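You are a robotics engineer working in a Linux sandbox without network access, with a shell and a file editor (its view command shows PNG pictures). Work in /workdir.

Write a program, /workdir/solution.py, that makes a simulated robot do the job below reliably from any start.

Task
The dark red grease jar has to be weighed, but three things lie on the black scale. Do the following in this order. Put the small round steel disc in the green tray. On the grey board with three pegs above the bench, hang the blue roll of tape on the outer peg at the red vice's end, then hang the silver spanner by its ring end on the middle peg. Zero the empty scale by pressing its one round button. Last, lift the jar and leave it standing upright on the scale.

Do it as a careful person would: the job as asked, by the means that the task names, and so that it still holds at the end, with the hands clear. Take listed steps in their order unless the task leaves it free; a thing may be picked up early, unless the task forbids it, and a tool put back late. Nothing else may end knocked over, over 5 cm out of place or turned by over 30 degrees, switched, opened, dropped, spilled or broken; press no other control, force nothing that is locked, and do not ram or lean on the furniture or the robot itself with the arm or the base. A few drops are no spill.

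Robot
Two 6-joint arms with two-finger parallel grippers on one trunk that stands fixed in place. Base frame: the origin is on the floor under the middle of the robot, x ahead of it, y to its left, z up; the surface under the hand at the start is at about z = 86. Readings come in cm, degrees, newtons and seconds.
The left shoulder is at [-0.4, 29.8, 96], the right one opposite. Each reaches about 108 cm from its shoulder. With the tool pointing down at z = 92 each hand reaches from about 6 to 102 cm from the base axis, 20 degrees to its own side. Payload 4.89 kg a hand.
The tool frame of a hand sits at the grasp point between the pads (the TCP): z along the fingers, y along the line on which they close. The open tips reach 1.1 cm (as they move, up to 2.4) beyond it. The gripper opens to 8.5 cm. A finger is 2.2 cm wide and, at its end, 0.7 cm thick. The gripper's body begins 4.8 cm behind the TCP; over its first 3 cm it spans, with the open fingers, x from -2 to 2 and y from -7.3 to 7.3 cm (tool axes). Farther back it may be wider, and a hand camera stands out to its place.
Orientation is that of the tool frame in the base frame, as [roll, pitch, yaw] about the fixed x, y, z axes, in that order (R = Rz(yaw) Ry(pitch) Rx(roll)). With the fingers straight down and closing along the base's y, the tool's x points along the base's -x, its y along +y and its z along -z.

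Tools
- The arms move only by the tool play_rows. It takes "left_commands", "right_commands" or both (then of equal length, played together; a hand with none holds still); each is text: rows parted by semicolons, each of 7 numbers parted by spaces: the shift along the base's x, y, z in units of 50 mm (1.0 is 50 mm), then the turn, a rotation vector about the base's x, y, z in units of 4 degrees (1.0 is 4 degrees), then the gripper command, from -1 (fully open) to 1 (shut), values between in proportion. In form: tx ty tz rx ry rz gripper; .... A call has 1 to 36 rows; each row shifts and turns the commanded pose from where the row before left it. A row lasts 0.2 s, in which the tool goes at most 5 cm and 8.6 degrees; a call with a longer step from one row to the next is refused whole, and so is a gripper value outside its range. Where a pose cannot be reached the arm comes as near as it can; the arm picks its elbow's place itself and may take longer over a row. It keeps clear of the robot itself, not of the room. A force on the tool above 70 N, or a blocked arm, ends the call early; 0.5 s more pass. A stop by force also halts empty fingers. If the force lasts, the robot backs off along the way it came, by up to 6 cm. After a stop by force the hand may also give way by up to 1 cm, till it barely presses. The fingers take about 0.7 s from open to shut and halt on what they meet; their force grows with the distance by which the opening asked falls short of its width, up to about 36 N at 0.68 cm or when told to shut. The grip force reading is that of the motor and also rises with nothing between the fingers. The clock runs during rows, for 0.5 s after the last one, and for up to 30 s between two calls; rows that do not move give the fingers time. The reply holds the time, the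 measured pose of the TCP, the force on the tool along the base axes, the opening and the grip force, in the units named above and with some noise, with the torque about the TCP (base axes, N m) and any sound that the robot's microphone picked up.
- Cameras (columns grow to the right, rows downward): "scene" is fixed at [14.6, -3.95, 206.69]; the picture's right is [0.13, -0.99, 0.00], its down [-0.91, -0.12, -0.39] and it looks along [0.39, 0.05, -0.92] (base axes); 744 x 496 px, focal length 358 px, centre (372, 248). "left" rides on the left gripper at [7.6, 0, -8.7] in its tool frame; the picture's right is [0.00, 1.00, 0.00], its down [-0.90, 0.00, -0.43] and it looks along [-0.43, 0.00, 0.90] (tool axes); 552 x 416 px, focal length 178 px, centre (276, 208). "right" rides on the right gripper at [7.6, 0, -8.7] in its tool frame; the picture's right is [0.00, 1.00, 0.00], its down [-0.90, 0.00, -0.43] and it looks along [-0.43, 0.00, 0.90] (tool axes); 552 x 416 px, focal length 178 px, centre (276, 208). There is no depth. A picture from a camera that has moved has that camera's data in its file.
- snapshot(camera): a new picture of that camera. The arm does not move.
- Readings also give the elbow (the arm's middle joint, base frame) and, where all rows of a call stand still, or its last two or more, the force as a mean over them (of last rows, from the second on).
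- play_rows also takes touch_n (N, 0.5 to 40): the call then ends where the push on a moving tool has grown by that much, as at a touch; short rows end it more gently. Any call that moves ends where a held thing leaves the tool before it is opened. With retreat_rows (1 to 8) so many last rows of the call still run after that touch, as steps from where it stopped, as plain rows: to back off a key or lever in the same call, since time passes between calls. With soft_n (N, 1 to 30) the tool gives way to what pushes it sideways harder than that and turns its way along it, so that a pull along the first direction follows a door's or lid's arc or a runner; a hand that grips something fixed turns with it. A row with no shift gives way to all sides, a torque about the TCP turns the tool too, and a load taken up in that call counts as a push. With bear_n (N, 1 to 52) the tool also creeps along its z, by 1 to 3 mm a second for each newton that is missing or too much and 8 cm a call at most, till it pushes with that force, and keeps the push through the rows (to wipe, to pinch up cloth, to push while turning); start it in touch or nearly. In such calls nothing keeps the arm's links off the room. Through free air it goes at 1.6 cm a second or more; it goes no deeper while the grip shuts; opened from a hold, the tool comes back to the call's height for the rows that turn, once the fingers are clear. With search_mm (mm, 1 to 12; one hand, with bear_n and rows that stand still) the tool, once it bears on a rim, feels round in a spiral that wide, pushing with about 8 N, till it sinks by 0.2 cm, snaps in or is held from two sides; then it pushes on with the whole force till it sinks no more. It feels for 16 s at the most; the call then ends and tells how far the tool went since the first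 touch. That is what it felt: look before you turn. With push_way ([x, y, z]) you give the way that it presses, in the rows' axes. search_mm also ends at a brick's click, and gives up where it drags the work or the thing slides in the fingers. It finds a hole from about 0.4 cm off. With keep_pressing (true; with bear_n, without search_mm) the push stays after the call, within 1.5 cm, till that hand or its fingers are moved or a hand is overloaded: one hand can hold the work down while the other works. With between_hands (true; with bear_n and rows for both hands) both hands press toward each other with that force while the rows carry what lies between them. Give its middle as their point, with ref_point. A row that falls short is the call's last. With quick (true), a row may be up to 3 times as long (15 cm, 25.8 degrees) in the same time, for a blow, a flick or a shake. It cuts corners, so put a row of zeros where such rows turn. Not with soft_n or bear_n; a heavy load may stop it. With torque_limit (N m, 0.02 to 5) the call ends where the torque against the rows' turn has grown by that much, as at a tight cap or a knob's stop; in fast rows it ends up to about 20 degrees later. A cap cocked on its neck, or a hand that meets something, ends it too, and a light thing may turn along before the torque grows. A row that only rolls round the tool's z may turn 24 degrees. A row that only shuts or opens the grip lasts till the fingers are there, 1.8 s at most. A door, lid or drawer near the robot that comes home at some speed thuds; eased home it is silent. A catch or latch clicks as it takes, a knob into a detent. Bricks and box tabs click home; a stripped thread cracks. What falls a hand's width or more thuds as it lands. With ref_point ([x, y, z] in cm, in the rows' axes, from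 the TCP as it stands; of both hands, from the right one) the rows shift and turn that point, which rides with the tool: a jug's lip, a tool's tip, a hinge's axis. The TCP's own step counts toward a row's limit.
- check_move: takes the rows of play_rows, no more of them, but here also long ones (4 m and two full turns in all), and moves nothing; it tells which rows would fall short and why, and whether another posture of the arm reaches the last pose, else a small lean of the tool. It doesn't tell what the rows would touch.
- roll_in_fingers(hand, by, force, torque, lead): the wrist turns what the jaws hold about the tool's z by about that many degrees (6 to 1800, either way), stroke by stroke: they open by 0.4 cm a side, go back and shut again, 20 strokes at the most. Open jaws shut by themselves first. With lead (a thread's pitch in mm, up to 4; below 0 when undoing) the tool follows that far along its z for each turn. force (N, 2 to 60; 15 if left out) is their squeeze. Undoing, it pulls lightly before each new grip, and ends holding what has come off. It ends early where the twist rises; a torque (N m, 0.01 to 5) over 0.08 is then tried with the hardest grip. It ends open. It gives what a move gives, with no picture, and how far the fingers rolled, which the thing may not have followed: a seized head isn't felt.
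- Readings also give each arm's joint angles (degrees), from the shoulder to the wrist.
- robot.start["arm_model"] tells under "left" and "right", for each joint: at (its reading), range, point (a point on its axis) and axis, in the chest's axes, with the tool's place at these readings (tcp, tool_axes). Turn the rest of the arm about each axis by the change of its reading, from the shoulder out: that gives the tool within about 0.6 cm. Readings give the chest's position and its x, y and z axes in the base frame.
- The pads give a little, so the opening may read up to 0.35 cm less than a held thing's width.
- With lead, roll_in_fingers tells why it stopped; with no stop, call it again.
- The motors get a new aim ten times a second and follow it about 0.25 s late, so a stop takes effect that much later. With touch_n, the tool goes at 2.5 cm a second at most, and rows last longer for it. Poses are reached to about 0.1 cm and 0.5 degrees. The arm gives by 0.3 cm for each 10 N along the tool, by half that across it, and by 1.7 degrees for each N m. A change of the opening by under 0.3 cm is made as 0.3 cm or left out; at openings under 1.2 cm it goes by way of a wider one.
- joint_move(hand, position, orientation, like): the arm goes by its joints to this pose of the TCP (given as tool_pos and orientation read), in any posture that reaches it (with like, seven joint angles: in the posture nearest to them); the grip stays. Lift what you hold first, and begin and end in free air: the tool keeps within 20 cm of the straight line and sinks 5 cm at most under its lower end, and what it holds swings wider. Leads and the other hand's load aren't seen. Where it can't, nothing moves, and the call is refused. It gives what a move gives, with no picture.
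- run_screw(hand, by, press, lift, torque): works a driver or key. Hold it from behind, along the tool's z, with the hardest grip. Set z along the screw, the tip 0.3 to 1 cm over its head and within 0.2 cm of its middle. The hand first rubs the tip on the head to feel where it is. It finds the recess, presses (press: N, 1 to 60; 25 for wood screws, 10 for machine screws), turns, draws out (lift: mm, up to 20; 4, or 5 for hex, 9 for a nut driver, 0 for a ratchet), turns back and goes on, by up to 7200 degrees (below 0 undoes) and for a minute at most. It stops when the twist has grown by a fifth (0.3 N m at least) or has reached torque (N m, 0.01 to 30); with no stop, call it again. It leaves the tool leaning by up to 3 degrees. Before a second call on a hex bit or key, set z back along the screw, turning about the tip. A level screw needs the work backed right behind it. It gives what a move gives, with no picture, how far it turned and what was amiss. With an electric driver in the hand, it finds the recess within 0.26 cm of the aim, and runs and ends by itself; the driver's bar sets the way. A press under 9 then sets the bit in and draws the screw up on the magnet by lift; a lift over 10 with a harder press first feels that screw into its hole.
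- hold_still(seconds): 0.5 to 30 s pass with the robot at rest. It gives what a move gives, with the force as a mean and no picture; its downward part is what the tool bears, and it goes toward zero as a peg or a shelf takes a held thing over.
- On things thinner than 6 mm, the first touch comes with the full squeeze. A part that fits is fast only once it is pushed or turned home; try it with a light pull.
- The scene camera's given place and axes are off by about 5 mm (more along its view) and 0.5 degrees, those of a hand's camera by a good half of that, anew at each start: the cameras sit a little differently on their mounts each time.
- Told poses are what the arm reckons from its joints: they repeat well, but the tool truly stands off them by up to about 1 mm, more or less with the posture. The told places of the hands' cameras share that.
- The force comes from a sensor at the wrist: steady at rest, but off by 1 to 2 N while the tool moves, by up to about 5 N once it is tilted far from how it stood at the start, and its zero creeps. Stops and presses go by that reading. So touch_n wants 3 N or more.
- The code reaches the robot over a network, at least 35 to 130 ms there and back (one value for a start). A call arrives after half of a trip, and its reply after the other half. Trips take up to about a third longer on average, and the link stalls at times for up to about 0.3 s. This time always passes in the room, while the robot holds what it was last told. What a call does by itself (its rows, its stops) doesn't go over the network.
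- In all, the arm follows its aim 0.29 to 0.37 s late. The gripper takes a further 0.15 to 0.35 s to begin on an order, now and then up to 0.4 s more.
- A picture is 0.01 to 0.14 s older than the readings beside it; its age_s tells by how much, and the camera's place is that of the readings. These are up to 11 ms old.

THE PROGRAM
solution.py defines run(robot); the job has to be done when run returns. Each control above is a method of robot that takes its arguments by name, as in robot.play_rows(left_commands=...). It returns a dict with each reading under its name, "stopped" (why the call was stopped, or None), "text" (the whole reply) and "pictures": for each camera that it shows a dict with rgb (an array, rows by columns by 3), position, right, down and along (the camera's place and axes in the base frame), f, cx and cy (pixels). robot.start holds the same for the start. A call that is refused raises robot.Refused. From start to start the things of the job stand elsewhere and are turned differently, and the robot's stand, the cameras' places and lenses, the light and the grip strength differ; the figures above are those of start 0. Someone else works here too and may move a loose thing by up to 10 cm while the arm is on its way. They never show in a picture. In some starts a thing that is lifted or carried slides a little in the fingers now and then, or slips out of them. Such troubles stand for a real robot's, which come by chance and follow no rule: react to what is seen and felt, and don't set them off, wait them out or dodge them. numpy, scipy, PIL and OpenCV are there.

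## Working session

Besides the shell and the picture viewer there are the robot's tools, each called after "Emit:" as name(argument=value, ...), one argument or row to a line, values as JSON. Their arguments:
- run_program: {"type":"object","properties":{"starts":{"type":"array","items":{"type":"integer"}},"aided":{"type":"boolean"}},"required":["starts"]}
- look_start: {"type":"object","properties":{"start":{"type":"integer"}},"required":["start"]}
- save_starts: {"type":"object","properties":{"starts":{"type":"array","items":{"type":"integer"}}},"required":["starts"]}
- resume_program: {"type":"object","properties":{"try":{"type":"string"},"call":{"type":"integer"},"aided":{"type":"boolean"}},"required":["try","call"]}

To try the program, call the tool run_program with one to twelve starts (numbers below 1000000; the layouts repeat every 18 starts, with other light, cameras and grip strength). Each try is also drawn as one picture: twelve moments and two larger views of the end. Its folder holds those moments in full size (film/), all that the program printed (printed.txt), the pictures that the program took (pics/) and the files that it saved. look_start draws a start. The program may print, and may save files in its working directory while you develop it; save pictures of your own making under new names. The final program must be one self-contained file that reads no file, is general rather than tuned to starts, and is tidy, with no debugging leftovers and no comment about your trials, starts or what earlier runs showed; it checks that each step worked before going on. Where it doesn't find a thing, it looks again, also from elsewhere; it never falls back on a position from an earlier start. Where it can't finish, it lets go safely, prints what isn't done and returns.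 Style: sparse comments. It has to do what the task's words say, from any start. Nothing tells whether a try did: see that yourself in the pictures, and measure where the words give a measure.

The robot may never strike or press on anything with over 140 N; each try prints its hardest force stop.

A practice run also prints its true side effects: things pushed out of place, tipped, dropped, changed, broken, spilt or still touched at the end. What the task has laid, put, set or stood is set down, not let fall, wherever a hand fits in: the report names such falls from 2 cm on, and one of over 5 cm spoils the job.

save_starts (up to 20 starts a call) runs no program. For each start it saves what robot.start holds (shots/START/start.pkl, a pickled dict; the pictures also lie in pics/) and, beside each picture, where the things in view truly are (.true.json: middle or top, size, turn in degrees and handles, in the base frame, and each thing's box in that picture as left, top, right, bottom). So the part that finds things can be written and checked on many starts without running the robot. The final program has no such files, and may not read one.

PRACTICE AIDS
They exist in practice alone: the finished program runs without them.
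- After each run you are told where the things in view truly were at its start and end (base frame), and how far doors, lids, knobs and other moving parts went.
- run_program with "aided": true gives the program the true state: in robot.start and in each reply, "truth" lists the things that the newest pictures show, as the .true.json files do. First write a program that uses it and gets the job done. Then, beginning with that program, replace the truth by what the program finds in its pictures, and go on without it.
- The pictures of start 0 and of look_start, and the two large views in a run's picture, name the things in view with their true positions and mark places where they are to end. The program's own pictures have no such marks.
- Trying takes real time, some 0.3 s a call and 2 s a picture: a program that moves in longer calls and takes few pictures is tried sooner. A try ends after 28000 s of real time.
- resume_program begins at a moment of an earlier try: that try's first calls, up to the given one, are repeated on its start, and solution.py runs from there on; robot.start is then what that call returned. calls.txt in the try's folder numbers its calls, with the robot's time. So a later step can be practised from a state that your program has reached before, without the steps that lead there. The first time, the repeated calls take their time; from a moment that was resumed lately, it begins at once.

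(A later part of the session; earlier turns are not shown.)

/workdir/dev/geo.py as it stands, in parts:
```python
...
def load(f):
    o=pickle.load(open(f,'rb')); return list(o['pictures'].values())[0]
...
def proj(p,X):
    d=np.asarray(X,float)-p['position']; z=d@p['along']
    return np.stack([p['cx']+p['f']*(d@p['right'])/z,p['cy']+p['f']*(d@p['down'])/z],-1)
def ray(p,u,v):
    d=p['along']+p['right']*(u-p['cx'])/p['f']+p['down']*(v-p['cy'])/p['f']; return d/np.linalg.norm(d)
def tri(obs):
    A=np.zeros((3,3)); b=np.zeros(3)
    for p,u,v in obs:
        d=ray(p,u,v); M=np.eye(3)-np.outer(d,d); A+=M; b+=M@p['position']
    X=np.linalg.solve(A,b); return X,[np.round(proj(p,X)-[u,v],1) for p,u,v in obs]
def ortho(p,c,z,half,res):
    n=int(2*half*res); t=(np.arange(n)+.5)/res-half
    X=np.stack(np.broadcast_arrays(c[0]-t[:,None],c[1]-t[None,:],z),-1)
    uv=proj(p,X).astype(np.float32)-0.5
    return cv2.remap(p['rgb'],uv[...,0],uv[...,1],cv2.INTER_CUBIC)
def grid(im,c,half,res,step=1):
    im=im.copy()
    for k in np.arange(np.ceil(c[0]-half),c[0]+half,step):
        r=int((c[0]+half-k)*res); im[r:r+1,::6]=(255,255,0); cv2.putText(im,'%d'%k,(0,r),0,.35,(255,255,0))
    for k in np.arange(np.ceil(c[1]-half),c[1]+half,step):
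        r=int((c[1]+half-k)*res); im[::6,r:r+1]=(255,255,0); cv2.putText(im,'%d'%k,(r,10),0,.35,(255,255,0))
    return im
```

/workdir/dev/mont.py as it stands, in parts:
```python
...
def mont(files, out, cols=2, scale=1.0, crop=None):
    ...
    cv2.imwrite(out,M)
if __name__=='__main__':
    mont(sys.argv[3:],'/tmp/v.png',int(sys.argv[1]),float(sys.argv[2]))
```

View /tmp/v.png

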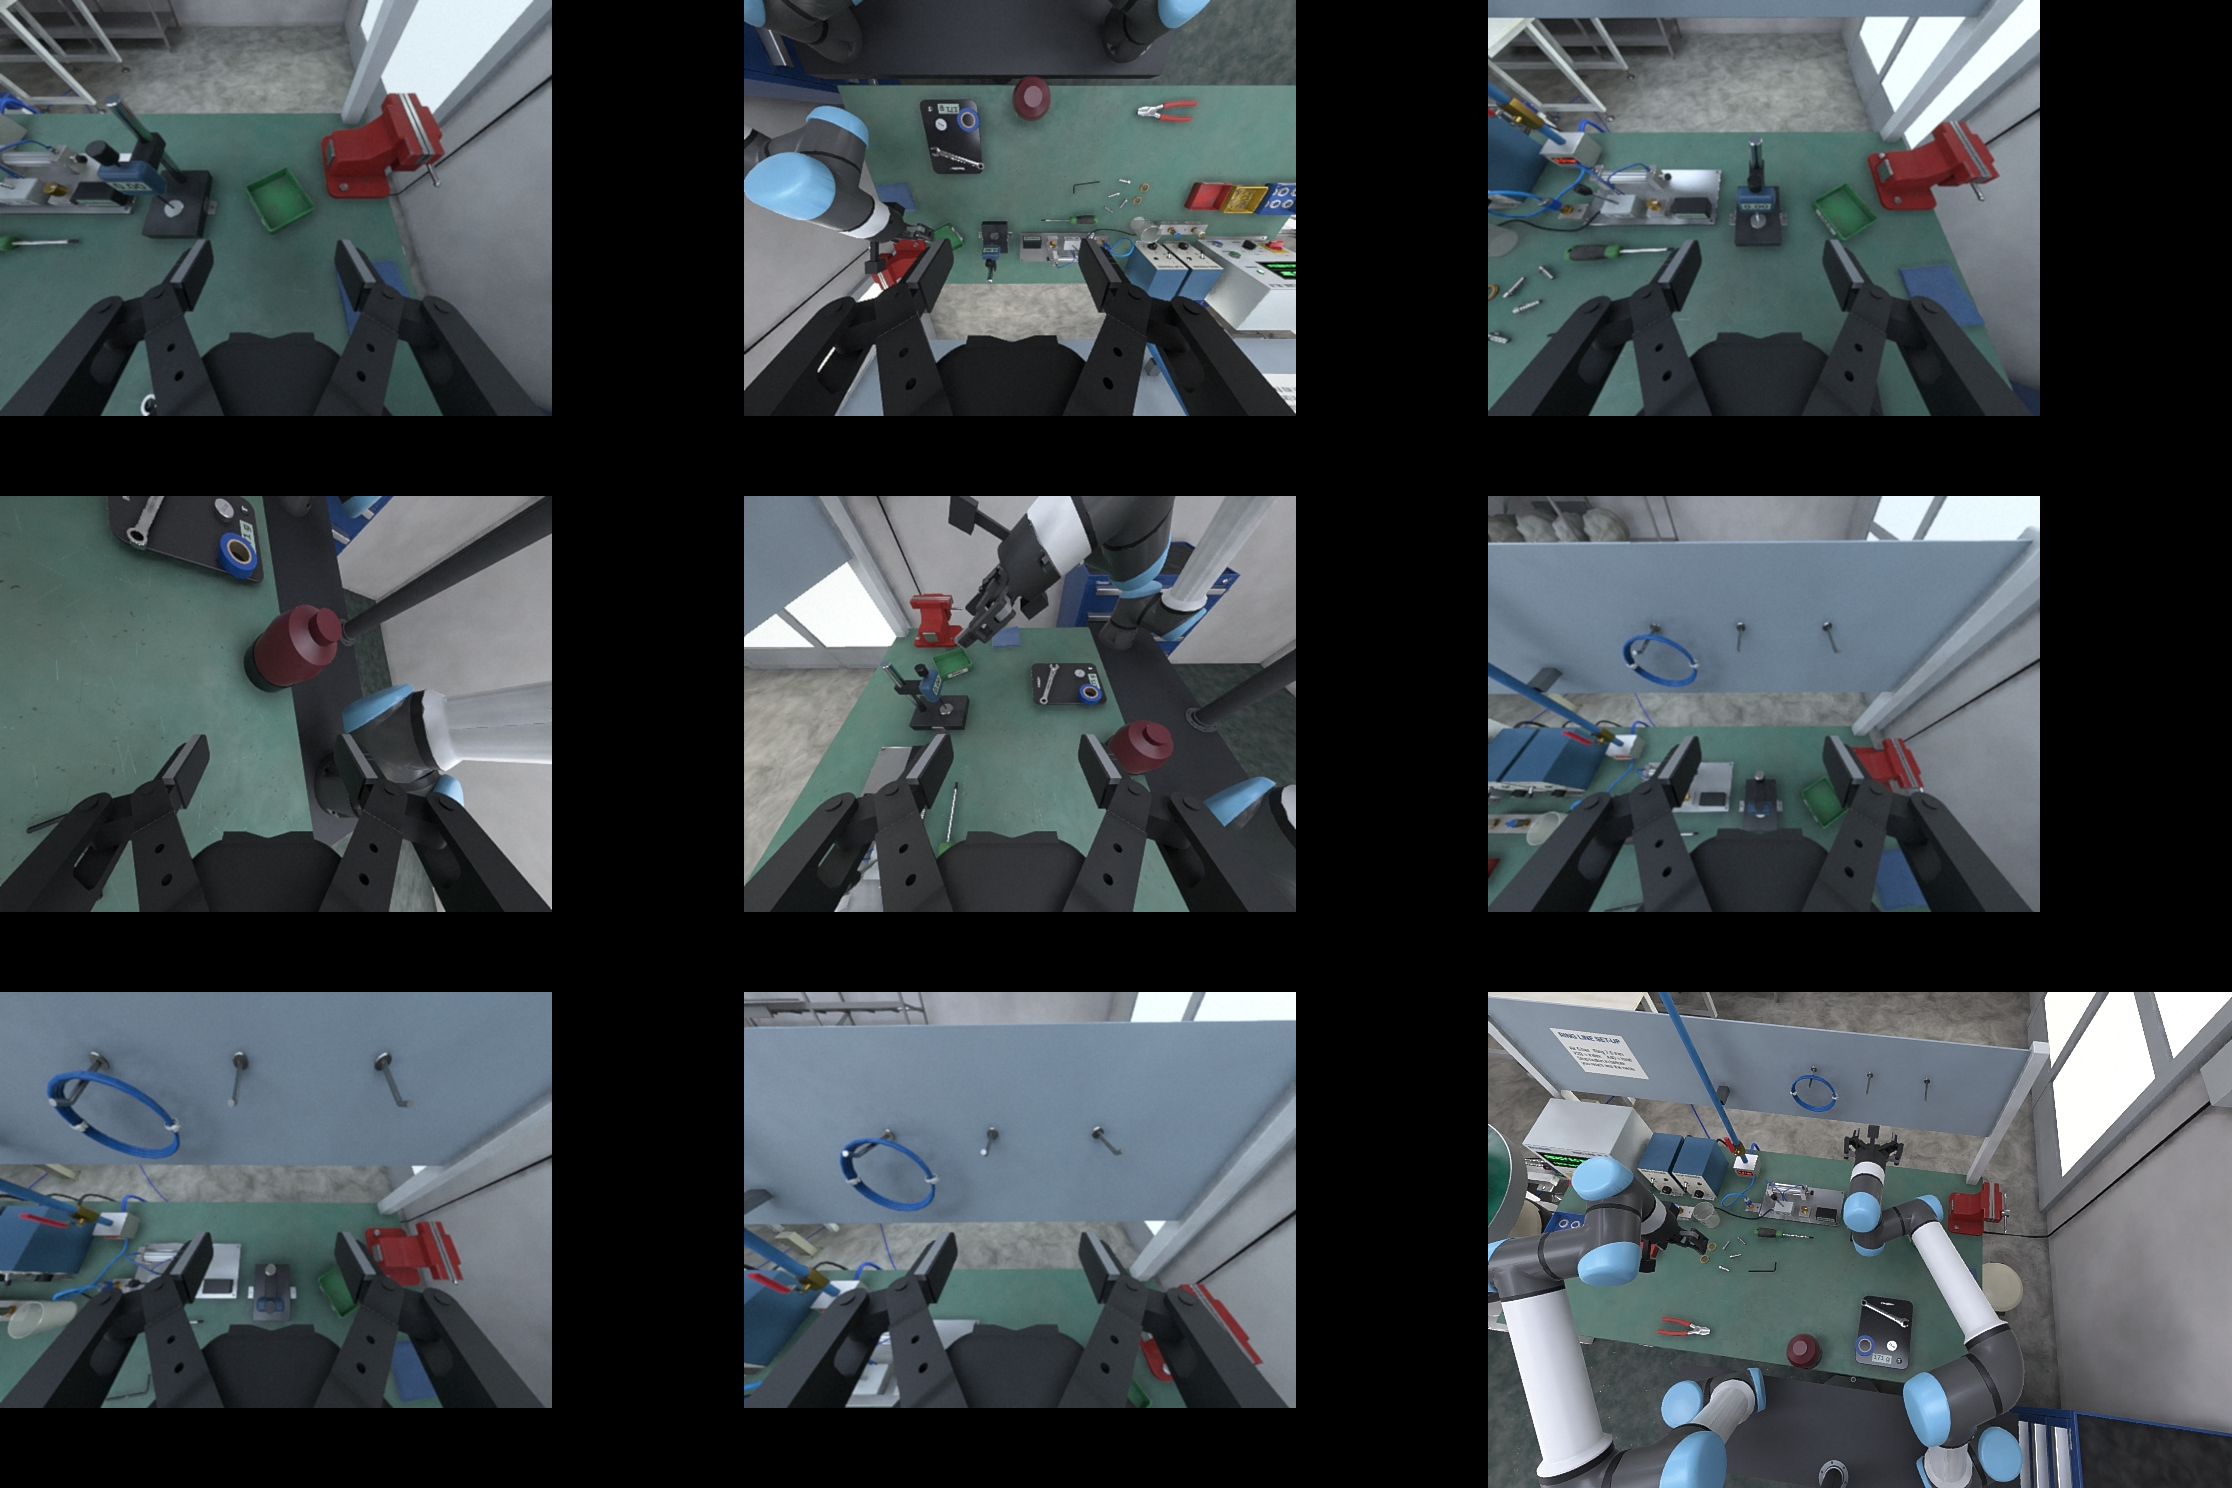

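```bash
cd /workdir; python3 -c "
import sys; sys.path.insert(0,'dev')
from geo import *; from mont import mont
fs=sorted(glob.glob('runs/003_start0/*.pkl')); P=[load(f) for f in fs]
print('column top',tri([(P[0],111,100),(P[2],1755-1488,141),(P[4],888-744,666-496)]))
print('knob top',tri([(P[0],95,147),(P[4],921-744,666-496)]))
def onx(p,u,v,x):
    d=ray(p,u,v); return p['position']+d*(x-p['position'][0])/d[0]
print('board bottom',onx(P[6],300,1164-992,97.3),onx(P[7],276,1221-992,97.3),'top',onx(P[7],276,1023-992,97.3), 'post',onx(P[5],1895-1488,692-496,97.3))
print('vice',tri([(P[0],395,95),(P[2],1941-1488,123)]))
# jar in vertical plane
def vplane(p,c,half,res):
    d=np.array(c)-p['position']; d[2]=0; d/=np.linalg.norm(d); s=np.array([d[1],-d[0],0])
    n=int(2*half*res); t=(np.arange(n)+.5)/res-half
    X=np.array(c)+t[None,:,None]*s-t[:,None,None]*np.array([0,0,1.])
    uv=proj(p,X).astype(np.float32)-0.5
    return cv2.remap(p['rgb'],uv[...,0],uv[...,1],cv2.INTER_CUBIC)
a=grid(vplane(P[3],(24.5,13.9,93.5),12,30),(93.5,0),12,30)
b=grid(ortho(load('runs/002_start0/05_jar.pkl'),(24.5,13.9),101,8,45),(24.5,13.9),8,45)
p=P[4]; c=np.array([58,0,114.]); 
from scipy.spatial.transform import Rotation as Rot
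R=Rot.from_euler('xyz',[179.6,-50,0],degrees=True).as_matrix()
n=720;t=(np.arange(n)+.5)/20-18
X=c+(-t[:,None,None])*R[:,0]+(-t[None,:,None]-12)*R[:,2]
uv=proj(p,X).astype(np.float32)-0.5
h=grid(cv2.remap(p['rgb'],uv[...,0],uv[...,1],cv2.INTER_CUBIC),(0,-12),18,20,2)
mont([x[:,:,::-1].copy() for x in (a,b,h)],'/tmp/v.png',3,1)
"
```

```text
column top (array([ 76.24900899,   1.216034  , 105.63923934]), [array([-0.4, -0.2]), array([ 0.3, -0.6]), array([0.5, 0.4])])
knob top (array([ 69.8618025 ,   0.83565355, 105.18170152]), [array([-0.5, -2.2]), array([1.1, 0.6])])
board bottom [ 97.3         -5.0241736  111.69776842] [9.73000000e+01 8.02952913e-02 1.11867748e+02] top [ 97.3         -0.16829403 143.7200219 ] post [ 97.3        -36.90648997 111.40289461]
vice (array([ 91.55499279, -41.72998944,  95.88638204]), [array([-0.6,  0.8]), array([ 0.6, -0.6])])
```

View /tmp/v.png

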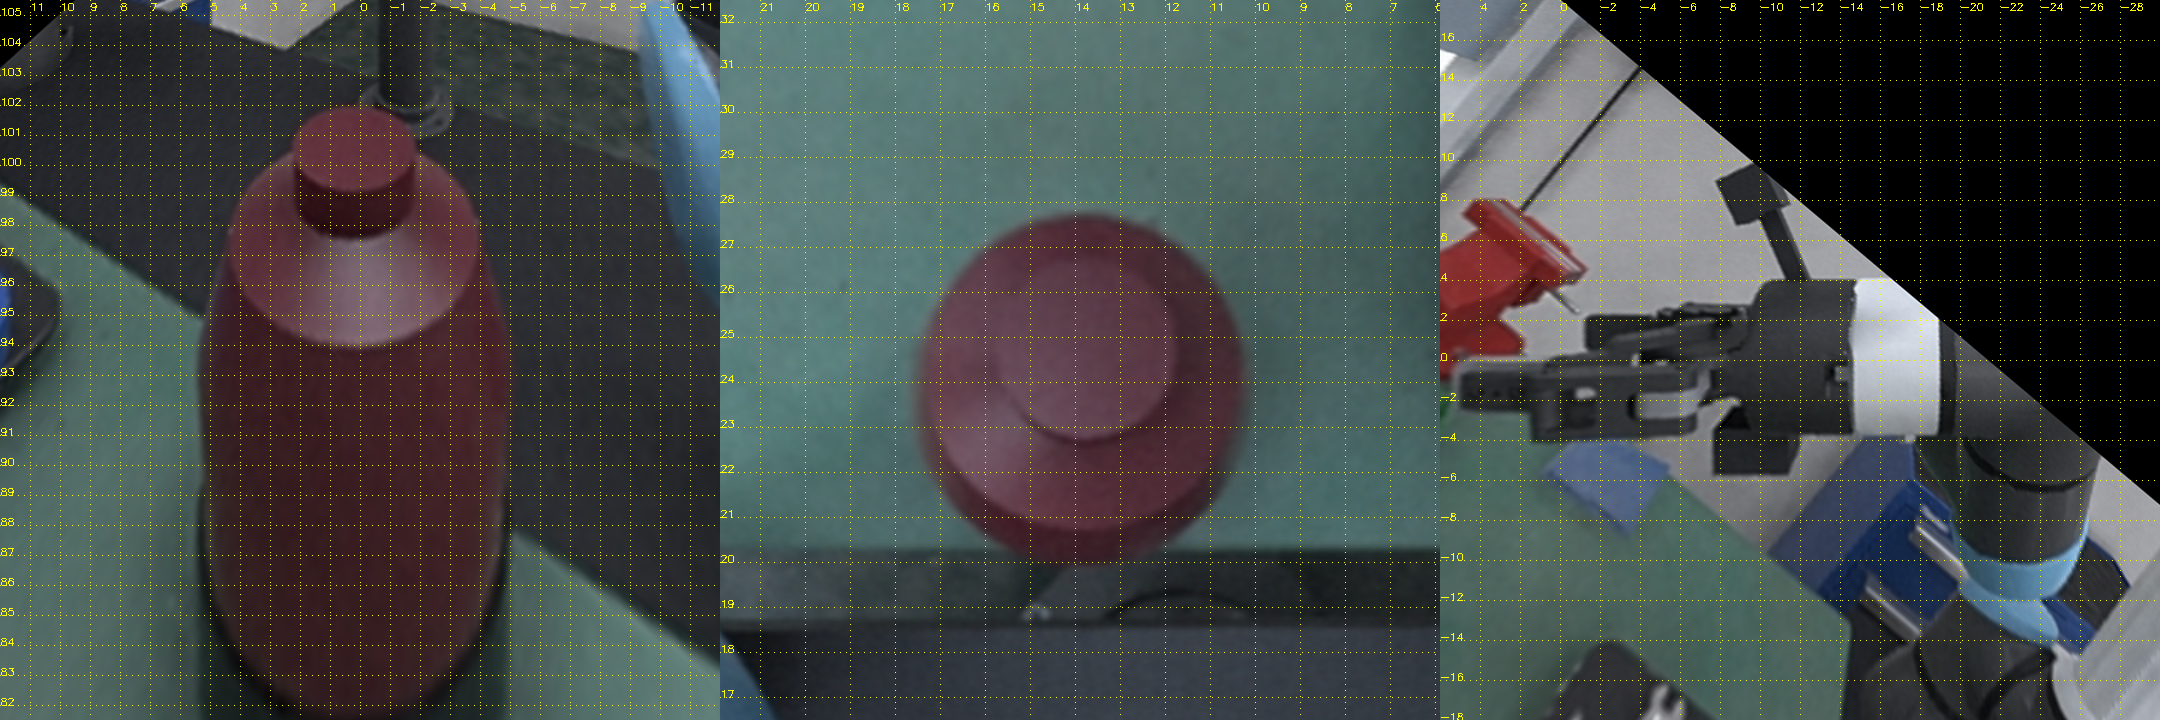

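```bash
cd /workdir; cat > dev/aided.py <<'EOF'
import pickle
import numpy as np
from scipy.spatial.transform import Rotation as Rot

def axes(spin, lift=0):
    return Rot.from_euler('zy', [spin, -lift], degrees=True).as_matrix() @ np.diag([-1., 1, -1])

def tip(w):
    return np.sqrt(5.715 ** 2 - (w / 2 - 0.5) ** 2) - 3.3

class Arm:
    def __init__(s, robot, side):
        s.r, s.side, s.last, s.g, s.spin, s.lift = robot, side, robot.start, -1, 0, 0
    @property
    def pos(s): return np.array(s.last[s.side + '_tool_pos'])
    @property
    def R(s): return Rot.from_euler('xyz', s.last[s.side + '_orientation'], degrees=True).as_matrix()
    def __getitem__(s, k): return s.last[s.side + '_' + k]
    def say(s, what):
        snd = [l for l in s.last['text'].split('\n') if not l.startswith(('left', 'right', 'chest', 'time'))]
        print('%5.1f' % s.last['time_s'], what, s['tool_pos'], 'j6', s['joint angles'][-1], 'F', s['ft_force'], 'op', s['opening'], s['grip_force'], s.last['stopped'] or '', snd if snd and not s.last['stopped'] else '')
    def play(s, poses, **kw):
        p, R = s.pos, s.R; rows = []
        for q, Q in poses:
            rows.append(' '.join('%.5f' % v for v in [*((q - p) / 5), *(Rot.from_matrix(Q @ R.T).as_rotvec(degrees=True) / 4), s.g])); p, R = q, Q
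        for k in range(0, len(rows), 36):
            s.last = s.r.play_rows(**{s.side + '_commands': ';'.join(rows[k:k + 36])}, **kw)
            if s.last['stopped']: break
    def go(s, p=None, spin=None, lift=None, step=4., at=(0, 0, 0), **kw):
        at = np.array(at, float)
        a = np.r_[s.pos + s.R @ at, s.spin, s.lift]
        b = np.r_[a[:3] if p is None else p, s.spin if spin is None else spin, s.lift if lift is None else lift]
        n = int(max(1, np.ceil(np.linalg.norm((b - a)[:3]) / step), np.ceil(np.linalg.norm((b - a)[3:]) / min(7.5, 8 * step))))
        qs = [a + (b - a) * k / n for k in range(1, n + 1)]
        s.play([(q[:3] - axes(*q[3:]) @ at, axes(*q[3:])) for q in qs], **kw)
        s.spin, s.lift = b[3:]
        s.say('go %s' % np.round(b, 2))
    def grip(s, w):
        s.g = 1 - 2 * w / 8.5
        s.last = s.r.play_rows(**{s.side + '_commands': '0 0 0 0 0 0 %.4f' % s.g}); s.say('grip')

def run(robot):
    T = {}; n = [0]
    def note(o):
        for t in o.get('truth') or []: T[t['name']] = t
    note(robot.start)
    L, R = Arm(robot, 'left'), Arm(robot, 'right')
    def snap(a, name, cam=None):
        o = robot.snapshot(camera=cam or a.side); note(o); n[0] += 1
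        o.update(tool=a.pos, axes=a.R, opening=a['opening'], all=dict(T))
        pickle.dump(o, open('%02d_%s.pkl' % (n[0], name), 'wb'))
    def at(name): t = T[name]; return np.array(t.get('centre', t.get('top')))
    def hang(peg):
        return at(peg) + [-3.8, 0, 0.6]
    L.go([30, 42, 135])
    R.go([60, 4, 138], 175, 60); snap(R, 'survey')
    R.go([60, -24, 138], 170, 60); snap(R, 'survey')
    R.go([62, -24, 118], 170, 25); snap(R, 'survey')
    R.go([62, 8, 118], 175, 25); snap(R, 'survey')
    def look(name, z=104):
        c = at(name); R.go([c[0] + 6, c[1], 112], 0, 0); R.go([c[0] + 6, c[1], z]); snap(R, 'look_' + name.split()[-1])
    def pick(name, c, spin, w0, w1, gap):
        R.go([c[0], c[1], 104], spin, 0); R.grip(w0)
        R.go([c[0], c[1], 95.5]); snap(R, 'hover_' + name)
        R.go([c[0], c[1], 87.8 + tip(w0) + 0.6], step=2)
        R.go([c[0], c[1], 87.8 + tip(w0) - 0.3], step=0.1, touch_n=3)
        R.go(R.pos + [0, 0, gap + tip(w1) - tip(w0)])
        R.grip(0)
        R.go(R.pos + [0, 0, 5], step=1.5); snap(R, 'held_' + name)
        R.go([c[0], c[1], 110])
    def best_spin(c, w, skip):
        best = []
        for sp in range(-90, 91, 10):
            A = axes(sp); pts = np.array([c + A[:, 1] * sg * (w / 2 + 0.4) + A[:, 0] * k for sg in (-1, 1) for k in (-1.1, 0, 1.1)])[:, :2]
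            d = [np.linalg.norm(pts - at('parts scale tare button')[:2], axis=1).min() - 0.8]
            if skip < 1: d.append(np.linalg.norm(pts - at('insulating tape')[:2], axis=1).min() - 3.1)
            y = np.radians(T['spanner']['yaw'])
            d += [np.linalg.norm(pts - at('spanner')[:2] - k * np.array([np.cos(y), np.sin(y)]), axis=1).min() - 1.2 for k in range(-8, 9)]
            big = np.array([c + A[:, 1] * 7.3, c - A[:, 1] * 7.3, c + A[:, 0] * 10])[:, :2]
            d.append(np.linalg.norm(big - at('grease jar')[:2], axis=1).min() - 7)
            best.append((min(min(d), 1.5) - abs(sp) * 0.002, sp))
        return max(best)[1]
    look('steel setting disc'); c = at('steel setting disc')
    pick('disc', c, best_spin(c, 4.6, 0), 4.6, 3.2, 0.15)
    c = at('green pass tray'); far = c[0] > at('right peg')[0] - 14; lift = 25 if far else 0
    R.go([min(c[0], at('right peg')[0] - 10), c[1], 110], 0, lift); snap(R, 'look_tray')
    R.go([c[0], c[1], 97]); snap(R, 'hover_tray')
    R.go([c[0], c[1], 90], step=2); R.go([c[0], c[1], 88], step=0.1, touch_n=3); R.grip(4.8)
    R.go([c[0], c[1], 97]); snap(R, 'done_disc')
    R.go([min(c[0], at('right peg')[0] - 10), c[1], 110]); R.grip(8.5)

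    look('insulating tape'); c = at('insulating tape')
    pick('tape', c, best_spin(c, 7.8, 1), 7.8, 6.2, 0.3)
    t = hang('right peg'); C = [0, 0, tip(6.2) + 0.3 - 0.95]
    R.go([t[0] - 14, t[1], t[2]], 173, 80, at=C)
    for dx, dy, dz in [(-8, -6, -3), (-8, 6, -3), (-5, 0, -3)]:
        R.go(t + [dx, dy, dz], at=C); snap(R, 'peg_tape')
    R.go(t + [-2.5, 0, -0.4], 173, 85, at=C)
    R.go(t + [3.3, 0, -0.4], at=C, step=0.4, touch_n=4)
    R.go(t + [3.3, 0, -2.8], at=C, step=0.1, touch_n=3)
    R.grip(8.5); R.go(R.pos + [-9, 0, 0], step=2); snap(R, 'done_tape')
    R.go([t[0] - 16, t[1], 128])

    look('spanner'); y = np.radians(T['spanner']['yaw']); u = -np.array([np.cos(y), np.sin(y), 0])
    c = at('spanner') + u * 1.8; spin = (np.degrees(np.arctan2(u[1], u[0])) + 180 + 150) % 360 - 150
    pick('spanner', c, spin, 3.2, 1.3, 0.1)
    t = hang('middle peg'); C = np.array([5.85, 0, tip(1.3) + 0.1 - 0.45]); d = np.array([0.77, 0, -0.64])
    R.go([t[0] - 18, t[1] - 4, t[2] + 3], 175, 52, at=C)
    for dx, dy, dz in [(-4, -6, 0), (-4, 6, 0), (-4, 0, -1)]:
        R.go(t + [dx, dy, dz], at=C); snap(R, 'peg_spanner')
    R.go(t - 2 * d, at=C, step=1); snap(R, 'aim_spanner')
    R.go(t + 0.7 * d, at=C, step=0.15, touch_n=3); snap(R, 'on_spanner')
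    R.go(t + [1.2, 0, -0.8], 175, 70, at=C, step=0.15, touch_n=3)
    R.go(t + [3.5, 0, -0.9], 174, 85, at=C, step=0.2, touch_n=3); snap(R, 'in_spanner')
    R.go(t + [3.5, 0, -1.8], at=C, step=0.08, touch_n=3)
    R.grip(3.5); R.go(R.pos + [-9, 0, 0], step=2); R.grip(8.5); snap(R, 'done_spanner')
    R.go([t[0] - 18, t[1] - 4, 128])

    look('parts scale pan'); b = at('parts scale tare button')
    R.grip(0); R.go([b[0], b[1], 95.5]); snap(R, 'hover_button')
    R.go([b[0], b[1], 88.1 + 2.4 + 0.6], step=2)
    R.go([b[0], b[1], 88.1 + 2.4 - 0.8], step=0.05, touch_n=3)
    z = R.pos[2]
    for f in (6, 10, 15):
        R.go([b[0], b[1], z - 1.2], step=0.05, touch_n=f); print(R.last['text'].split('\n')[0], [t for t in R.last.get('truth', []) if 'button' in t['name']])
    R.go([b[0], b[1], 96]); snap(R, 'done_button'); R.grip(8.5)

    j = at('grease jar'); R.go([b[0], b[1], 112]); R.go([j[0] + 7.6, j[1], 114]); snap(R, 'look_jar')
    j = at('grease jar'); R.grip(6.5); R.go([j[0], j[1], 108]); snap(R, 'hover_jar')
    R.go([j[0], j[1], 99.55 + tip(4)], step=0.5, touch_n=4); R.grip(0)
    R.go(R.pos + [0, 0, 4.5], step=1); R.last = robot.hold_still(seconds=1); print(R['mean force']); snap(R, 'held_jar')
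    p = at('parts scale pan'); R.go([p[0], p[1], R.pos[2]], step=2); snap(R, 'over_scale')
    R.go(R.pos + [0, 0, -2], step=1); R.go(R.pos + [0, 0, -1.5], step=0.1, touch_n=8); R.grip(7)
    R.go(R.pos + [0, 0, 10]); snap(R, 'done_jar'); snap(R, 'scene', 'scene')
EOF
cp dev/aided.py solution.py
```

```text
(no output)
```

Emit:
run_program(
  starts=[0],
  aided=true,
)

```text
start 0: the program ran to its end; ended at 209 s after 130 calls; force stops 0; side effects: none; picture: runs/004_start0/film.png
truly, at the start (base frame, cm): steel setting disc middle [30.3, -12.7, 88.3], turned -120.0 degrees; green pass tray middle [72.7, -18.7, 87.5], turned -151.0 degrees; insulating tape middle [29.1, -4.2, 88.7], turned 166.0 degrees; right peg top [93.0, -12.0, 132.3], turned -90.0 degrees; spanner middle [40.4, -9.2, 88.2], turned -108.0 degrees; middle peg top [93.0, 4.0, 132.3], turned -90.0 degrees; parts scale tare button middle [26.1, -15.5, 87.9], slid to -0.0 (shut 0.0, open 0.2); grease jar middle [24.5, 13.9, 93.5], turned -13.0 degrees; parts scale pan top [36.5, -10.0, 87.8], turned -90.0 degrees
truly, at the end (base frame, cm): steel setting disc middle [72.7, -18.7, 86.9], turned -120.0 degrees; green pass tray middle [72.7, -18.7, 87.5], turned -151.0 degrees; insulating tape middle [92.7, -12.1, 130.6], turned -88.0 degrees; right peg top [93.0, -12.0, 132.3], turned -90.0 degrees; spanner middle [92.7, 4.0, 124.0], turned -168.0 degrees; middle peg top [93.0, 4.0, 132.3], turned -90.0 degrees; parts scale tare button middle [26.1, -15.5, 87.9], slid to -0.0 (shut 0.0, open 0.2); grease jar middle [36.5, -10.1, 95.3], turned -13.0 degrees; parts scale pan top [36.5, -10.0, 87.8], turned -90.0 degrees; parts scale middle [34.7, -10.0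, 86.9], turned -90.0 degrees; gauge plunger middle [70.0, 1.0, 98.5], slid to -0.0 (shut 0.0, open 4.0); blue rag middle [54.9, -34.5, 86.3], its own corners [[49.0, -29.5, 86.1], [48.9, -30.1, 86.3], [49.1, -30.1, 86.5], [49.4, -29.6, 86.6]], 27% lying open
truly, parts that move: parts scale tare button slides from 0 (shut) to 2 (open) mm: -0 at the start, -0 to 1.5 on the way, -0 at the end; gauge plunger slides from 0 (shut) to 40 (open) mm: -0 at the start, -0 to -0 on the way, -0 at the end; vice jaw slides from 0 (shut) to 80 (open) mm: -0 at the start, -0 to -0 on the way, -0 at the end; vice screw bar turns from 0 (shut) to 200 (open) degrees: -0 at the start, -0 to -0 on the way, -0 at the end; throttle knob turns from -90 (shut) to 90 (open) degrees: 90 at the start, 90 to 90 on the way, 90 at the end; hand valve lever turns from -20 (shut) to 20 (open) degrees: -20 at the start, -20 to -20 on the way, -20 at the end; test cylinder rod slides from 0 (shut) to 60 (open) mm: 0 at the start, 0 to 0 on the way, 0 at the end
5   89.11   0.     0.  ] [26.08, -15.46, 90.27] j6 29.3 F [0.6, -0.3, 2.1] op 0.0 25.8 stopped in row 11 (right hand): the force on the tool changed by as much as was asked; the commanded pose now lies on the row's line, as far along as the tool got 
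time_s: 174.9 [{'name': 'parts scale tare button', 'centre': [26.1, -15.5, 87.8], 'handles': [[26.1, -15.5, 87.9]], 'moves': 'slides', 'axis': [0.0, 0.0, -1.0], 'now': 0.15, 'shut_open': [0.0, 0.2]}]
178.0 go [ 26.1  -15.5   89.11   0.     0.  ] [26.1, -15.46, 90.26] j6 29.2 F [0.6, -0.6, 2.1] op 0.0 25.8 stopped in row 13 (right hand): the force on the tool changed by as much as was asked; the commanded pose now lies on the row's line, as far along as the tool got 
time_s: 178.0 [{'name': 'parts scale tare button', 'centre': [26.1, -15.5, 87.8], 'handles': [[26.1, -15.5, 87.9]], 'moves': 'slides', 'axis': [0.0, 0.0, -1.0], 'now': 0.15, 'shut_open': [0.0, 0.2]}]
179.1 go [ 26.1 -15.5  96.    0.    0. ] [26.04, -15.49, 95.91] j6 28.9 F [0.7, -0.3, -0.7] op 0.0 29.0  
180.9 grip [26.04, -15.48, 95.9] j6 28.9 F [0.6, -0.2, -0.7] op 8.53 0.0  
182.6 go [ 26.1 -15.5 112.    0.    0. ] [26.11, -15.46, 112.02] j6 29.3 F [0.5, 0.0, -0.8] op 8.53 0.0  
185.8 go [ 32.1  13.9 114.    0.    0. ] [32.18, 13.82, 114.08] j6 52.4 F [0.4, -0.5, -0.6] op 8.53 0.0  
187.2 grip [32.18, 13.83, 114.07] j6 52.4 F [0.2, -0.2, 0.0] op 6.53 0.1  
188.5 go [ 24.5  13.9 108.    0.    0. ] [24.51, 13.83, 108.03] j6 58.6 F [0.4, -0.7, 0.8] op 6.53 0.1  
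191.8 go [ 24.5   13.9  101.76   0.     0.  ] [24.52, 13.94, 101.82] j6 58.7 F [0.3, -0.6, 0.1] op 6.53 0.0  
194.0 grip [24.52, 13.93, 101.83] j6 58.7 F [0.0, -1.8, 1.0] op 3.94 36.1  
196.6 go [ 24.52  13.93 106.33   0.     0.  ] [24.47, 14.02, 106.22] j6 58.4 F [0.5, -0.5, -8.1] op 3.94 35.4  
[0.34, -0.32, -8.23]
201.7 go [ 36.5  -10.   106.23   0.     0.  ] [36.46, -10.06, 106.16] j6 28.7 F [0.3, 0.1, -8.1] op 3.94 35.1  
202.9 go [ 36.46 -10.06 104.16   0.     0.  ] [36.47, -10.06, 104.24] j6 28.9 F [0.6, 0.1, -8.3] op 3.94 35.8  
205.7 go [ 36.47 -10.06 102.74   0.     0.  ] [36.53, -10.08, 103.62] j6 28.8 F [0.0, -0.1, -5.8] op 3.94 35.6 stopped in row 11 (right hand): the force on the tool changed by as much as was asked; the commanded pose now lies on the row's line, as far along as the tool got 
207.2 grip [36.53, -10.08, 103.62] j6 28.8 F [0.2, -0.6, -0.1] op 7.04 0.0  
208.5 go [ 36.53 -10.08 113.62   0.     0.  ] [36.48, -10.1, 113.61] j6 28.6 F [0.2, 0.0, -0.4] op 7.04 0.0
```

```bash
cd /workdir; sed 's/the force on the tool changed.*//; s/  */ /g' runs/004_start0/printed.txt | cut -c1-170 | awk 'NR>8' | grep -E "stopped|grip|\['" | head -40; cat > dev/show.py <<'EOF'
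import sys; sys.path.insert(0,'/workdir/dev')
from geo import *; from mont import mont
def show(files, cols=4, scale=0.8, out='/tmp/v.png', crop=None):
    ims=[]
    for f in files:
        im=load(f)['rgb'][:,:,::-1].copy()
        if crop: im=im[crop[1]:crop[3],crop[0]:crop[2]].copy()
        im=cv2.resize(im,None,fx=scale,fy=scale,interpolation=cv2.INTER_CUBIC)
        cv2.putText(im,f.split('runs/')[-1],(3,12),0,0.4,(0,255,255),1); ims.append(im)
    mont(ims,out,cols,1)
if __name__=='__main__': show(sys.argv[3:],int(sys.argv[1]),float(sys.argv[2]))
EOF
python3 -c "
import sys; sys.path.insert(0,'dev')
from show import *
fs=sorted(glob.glob('runs/004_start0/*.pkl')); print(len(fs))
show(fs[:16],4,0.8,'/tmp/v.png'); show(fs[16:-1],4,0.8,'/tmp/v1.png')"
```

```text
 24.9 grip [30.31, -12.72, 104.07] j6 30.0 F [0.6, 0.1, -0.2] op 4.62 0.1 
 29.6 go [ 30.3 -12.7 89.62 0. 0. ] [30.27, -12.64, 89.94] j6 29.6 F [0.0, 0.0, 0.5] op 4.62 0.1 stopped in row 8 (right hand): 
 32.7 grip [30.29, -12.68, 90.25] j6 29.8 F [-0.5, 0.0, -0.1] op 3.16 36.0 
 45.4 go [ 72.7 -18.7 88. 0. 0. ] [72.71, -18.68, 88.83] j6 8.6 F [0.3, 0.1, 1.0] op 3.16 35.6 stopped in row 15 (right hand): 
 46.8 grip [72.71, -18.68, 88.84] j6 8.6 F [0.3, 0.4, 0.6] op 4.83 0.1 
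 50.9 grip [72.68, -18.75, 109.94] j6 8.6 F [-0.3, 0.3, -0.3] op 8.53 0.1 
 57.6 grip [29.12, -4.22, 103.91] j6 41.2 F [0.1, 0.3, 0.0] op 7.85 0.1 
 62.6 go [29.1 -4.2 88.79 0. 0. ] [29.13, -4.21, 89.12] j6 40.7 F [0.3, 0.6, 1.3] op 7.85 0.3 stopped in row 9 (right hand): 
 65.7 grip [29.13, -4.2, 89.95] j6 40.9 F [0.3, 0.2, -0.6] op 5.98 35.3 
 90.0 go [ 92.5 -12. 130.1 173. 85. ] [91.43, -11.93, 130.7] j6 -171.5 F [-0.6, -1.2, 1.0] op 5.98 35.5 stopped in row 22 (right hand): 
 91.3 grip [91.43, -11.93, 130.69] j6 -171.5 F [-0.6, -0.9, 0.1] op 8.53 0.1 
107.0 grip [40.94, -7.54, 104.05] j6 136.7 F [1.0, -0.1, 0.1] op 3.16 0.1 
112.3 go [ 40.96 -7.49 89.81 -108. 0. ] [40.99, -7.47, 90.11] j6 136.5 F [0.0, 0.1, 0.7] op 3.2 0.1 stopped in row 10 (right hand): 
114.5 grip [40.98, -7.44, 90.33] j6 137.3 F [-0.4, 0.4, -0.2] op 1.33 35.4 
146.8 go [ 92.7 4. 131.1 174. 85. ] [90.16, 4.64, 126.12] j6 -171.4 F [-1.0, -0.8, 0.8] op 1.33 36.4 stopped in row 7 (right hand): 
148.1 grip [90.16, 4.64, 126.12] j6 -171.4 F [-0.9, -0.5, 0.5] op 3.54 0.2 
151.5 grip [81.13, 4.64, 126.15] j6 -170.8 F [-0.8, -0.7, -0.3] op 8.53 0.1 
162.1 grip [42.52, -9.94, 103.96] j6 25.3 F [-0.1, -0.3, 0.4] op 0.0 28.5 
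170.0 go [ 26.1 -15.5 89.7 0. 0. ] [26.09, -15.46, 90.31] j6 29.2 F [0.3, -0.5, 2.6] op 0.0 25.4 stopped in row 21 (right hand): 
172.1 go [ 26.1 -15.5 89.11 0. 0. ] [26.08, -15.46, 90.27] j6 28.9 F [-0.2, 0.1, 2.3] op 0.0 25.4 stopped in row 8 (right hand): 
174.9 go [ 26.1 -15.5 89.11 0. 0. ] [26.08, -15.46, 90.27] j6 29.3 F [0.6, -0.3, 2.1] op 0.0 25.8 stopped in row 11 (right hand): 
178.0 go [ 26.1 -15.5 89.11 0. 0. ] [26.1, -15.46, 90.26] j6 29.2 F [0.6, -0.6, 2.1] op 0.0 25.8 stopped in row 13 (right hand): 
180.9 grip [26.04, -15.48, 95.9] j6 28.9 F [0.6, -0.2, -0.7] op 8.53 0.0 
187.2 grip [32.18, 13.83, 114.07] j6 52.4 F [0.2, -0.2, 0.0] op 6.53 0.1 
194.0 grip [24.52, 13.93, 101.83] j6 58.7 F [0.0, -1.8, 1.0] op 3.94 36.1 
205.7 go [ 36.47 -10.06 102.74 0. 0. ] [36.53, -10.08, 103.62] j6 28.8 F [0.0, -0.1, -5.8] op 3.94 35.6 stopped in row 11 (right hand): 
207.2 grip [36.53, -10.08, 103.62] j6 28.8 F [0.2, -0.6, -0.1] op 7.04 0.0 
36
```

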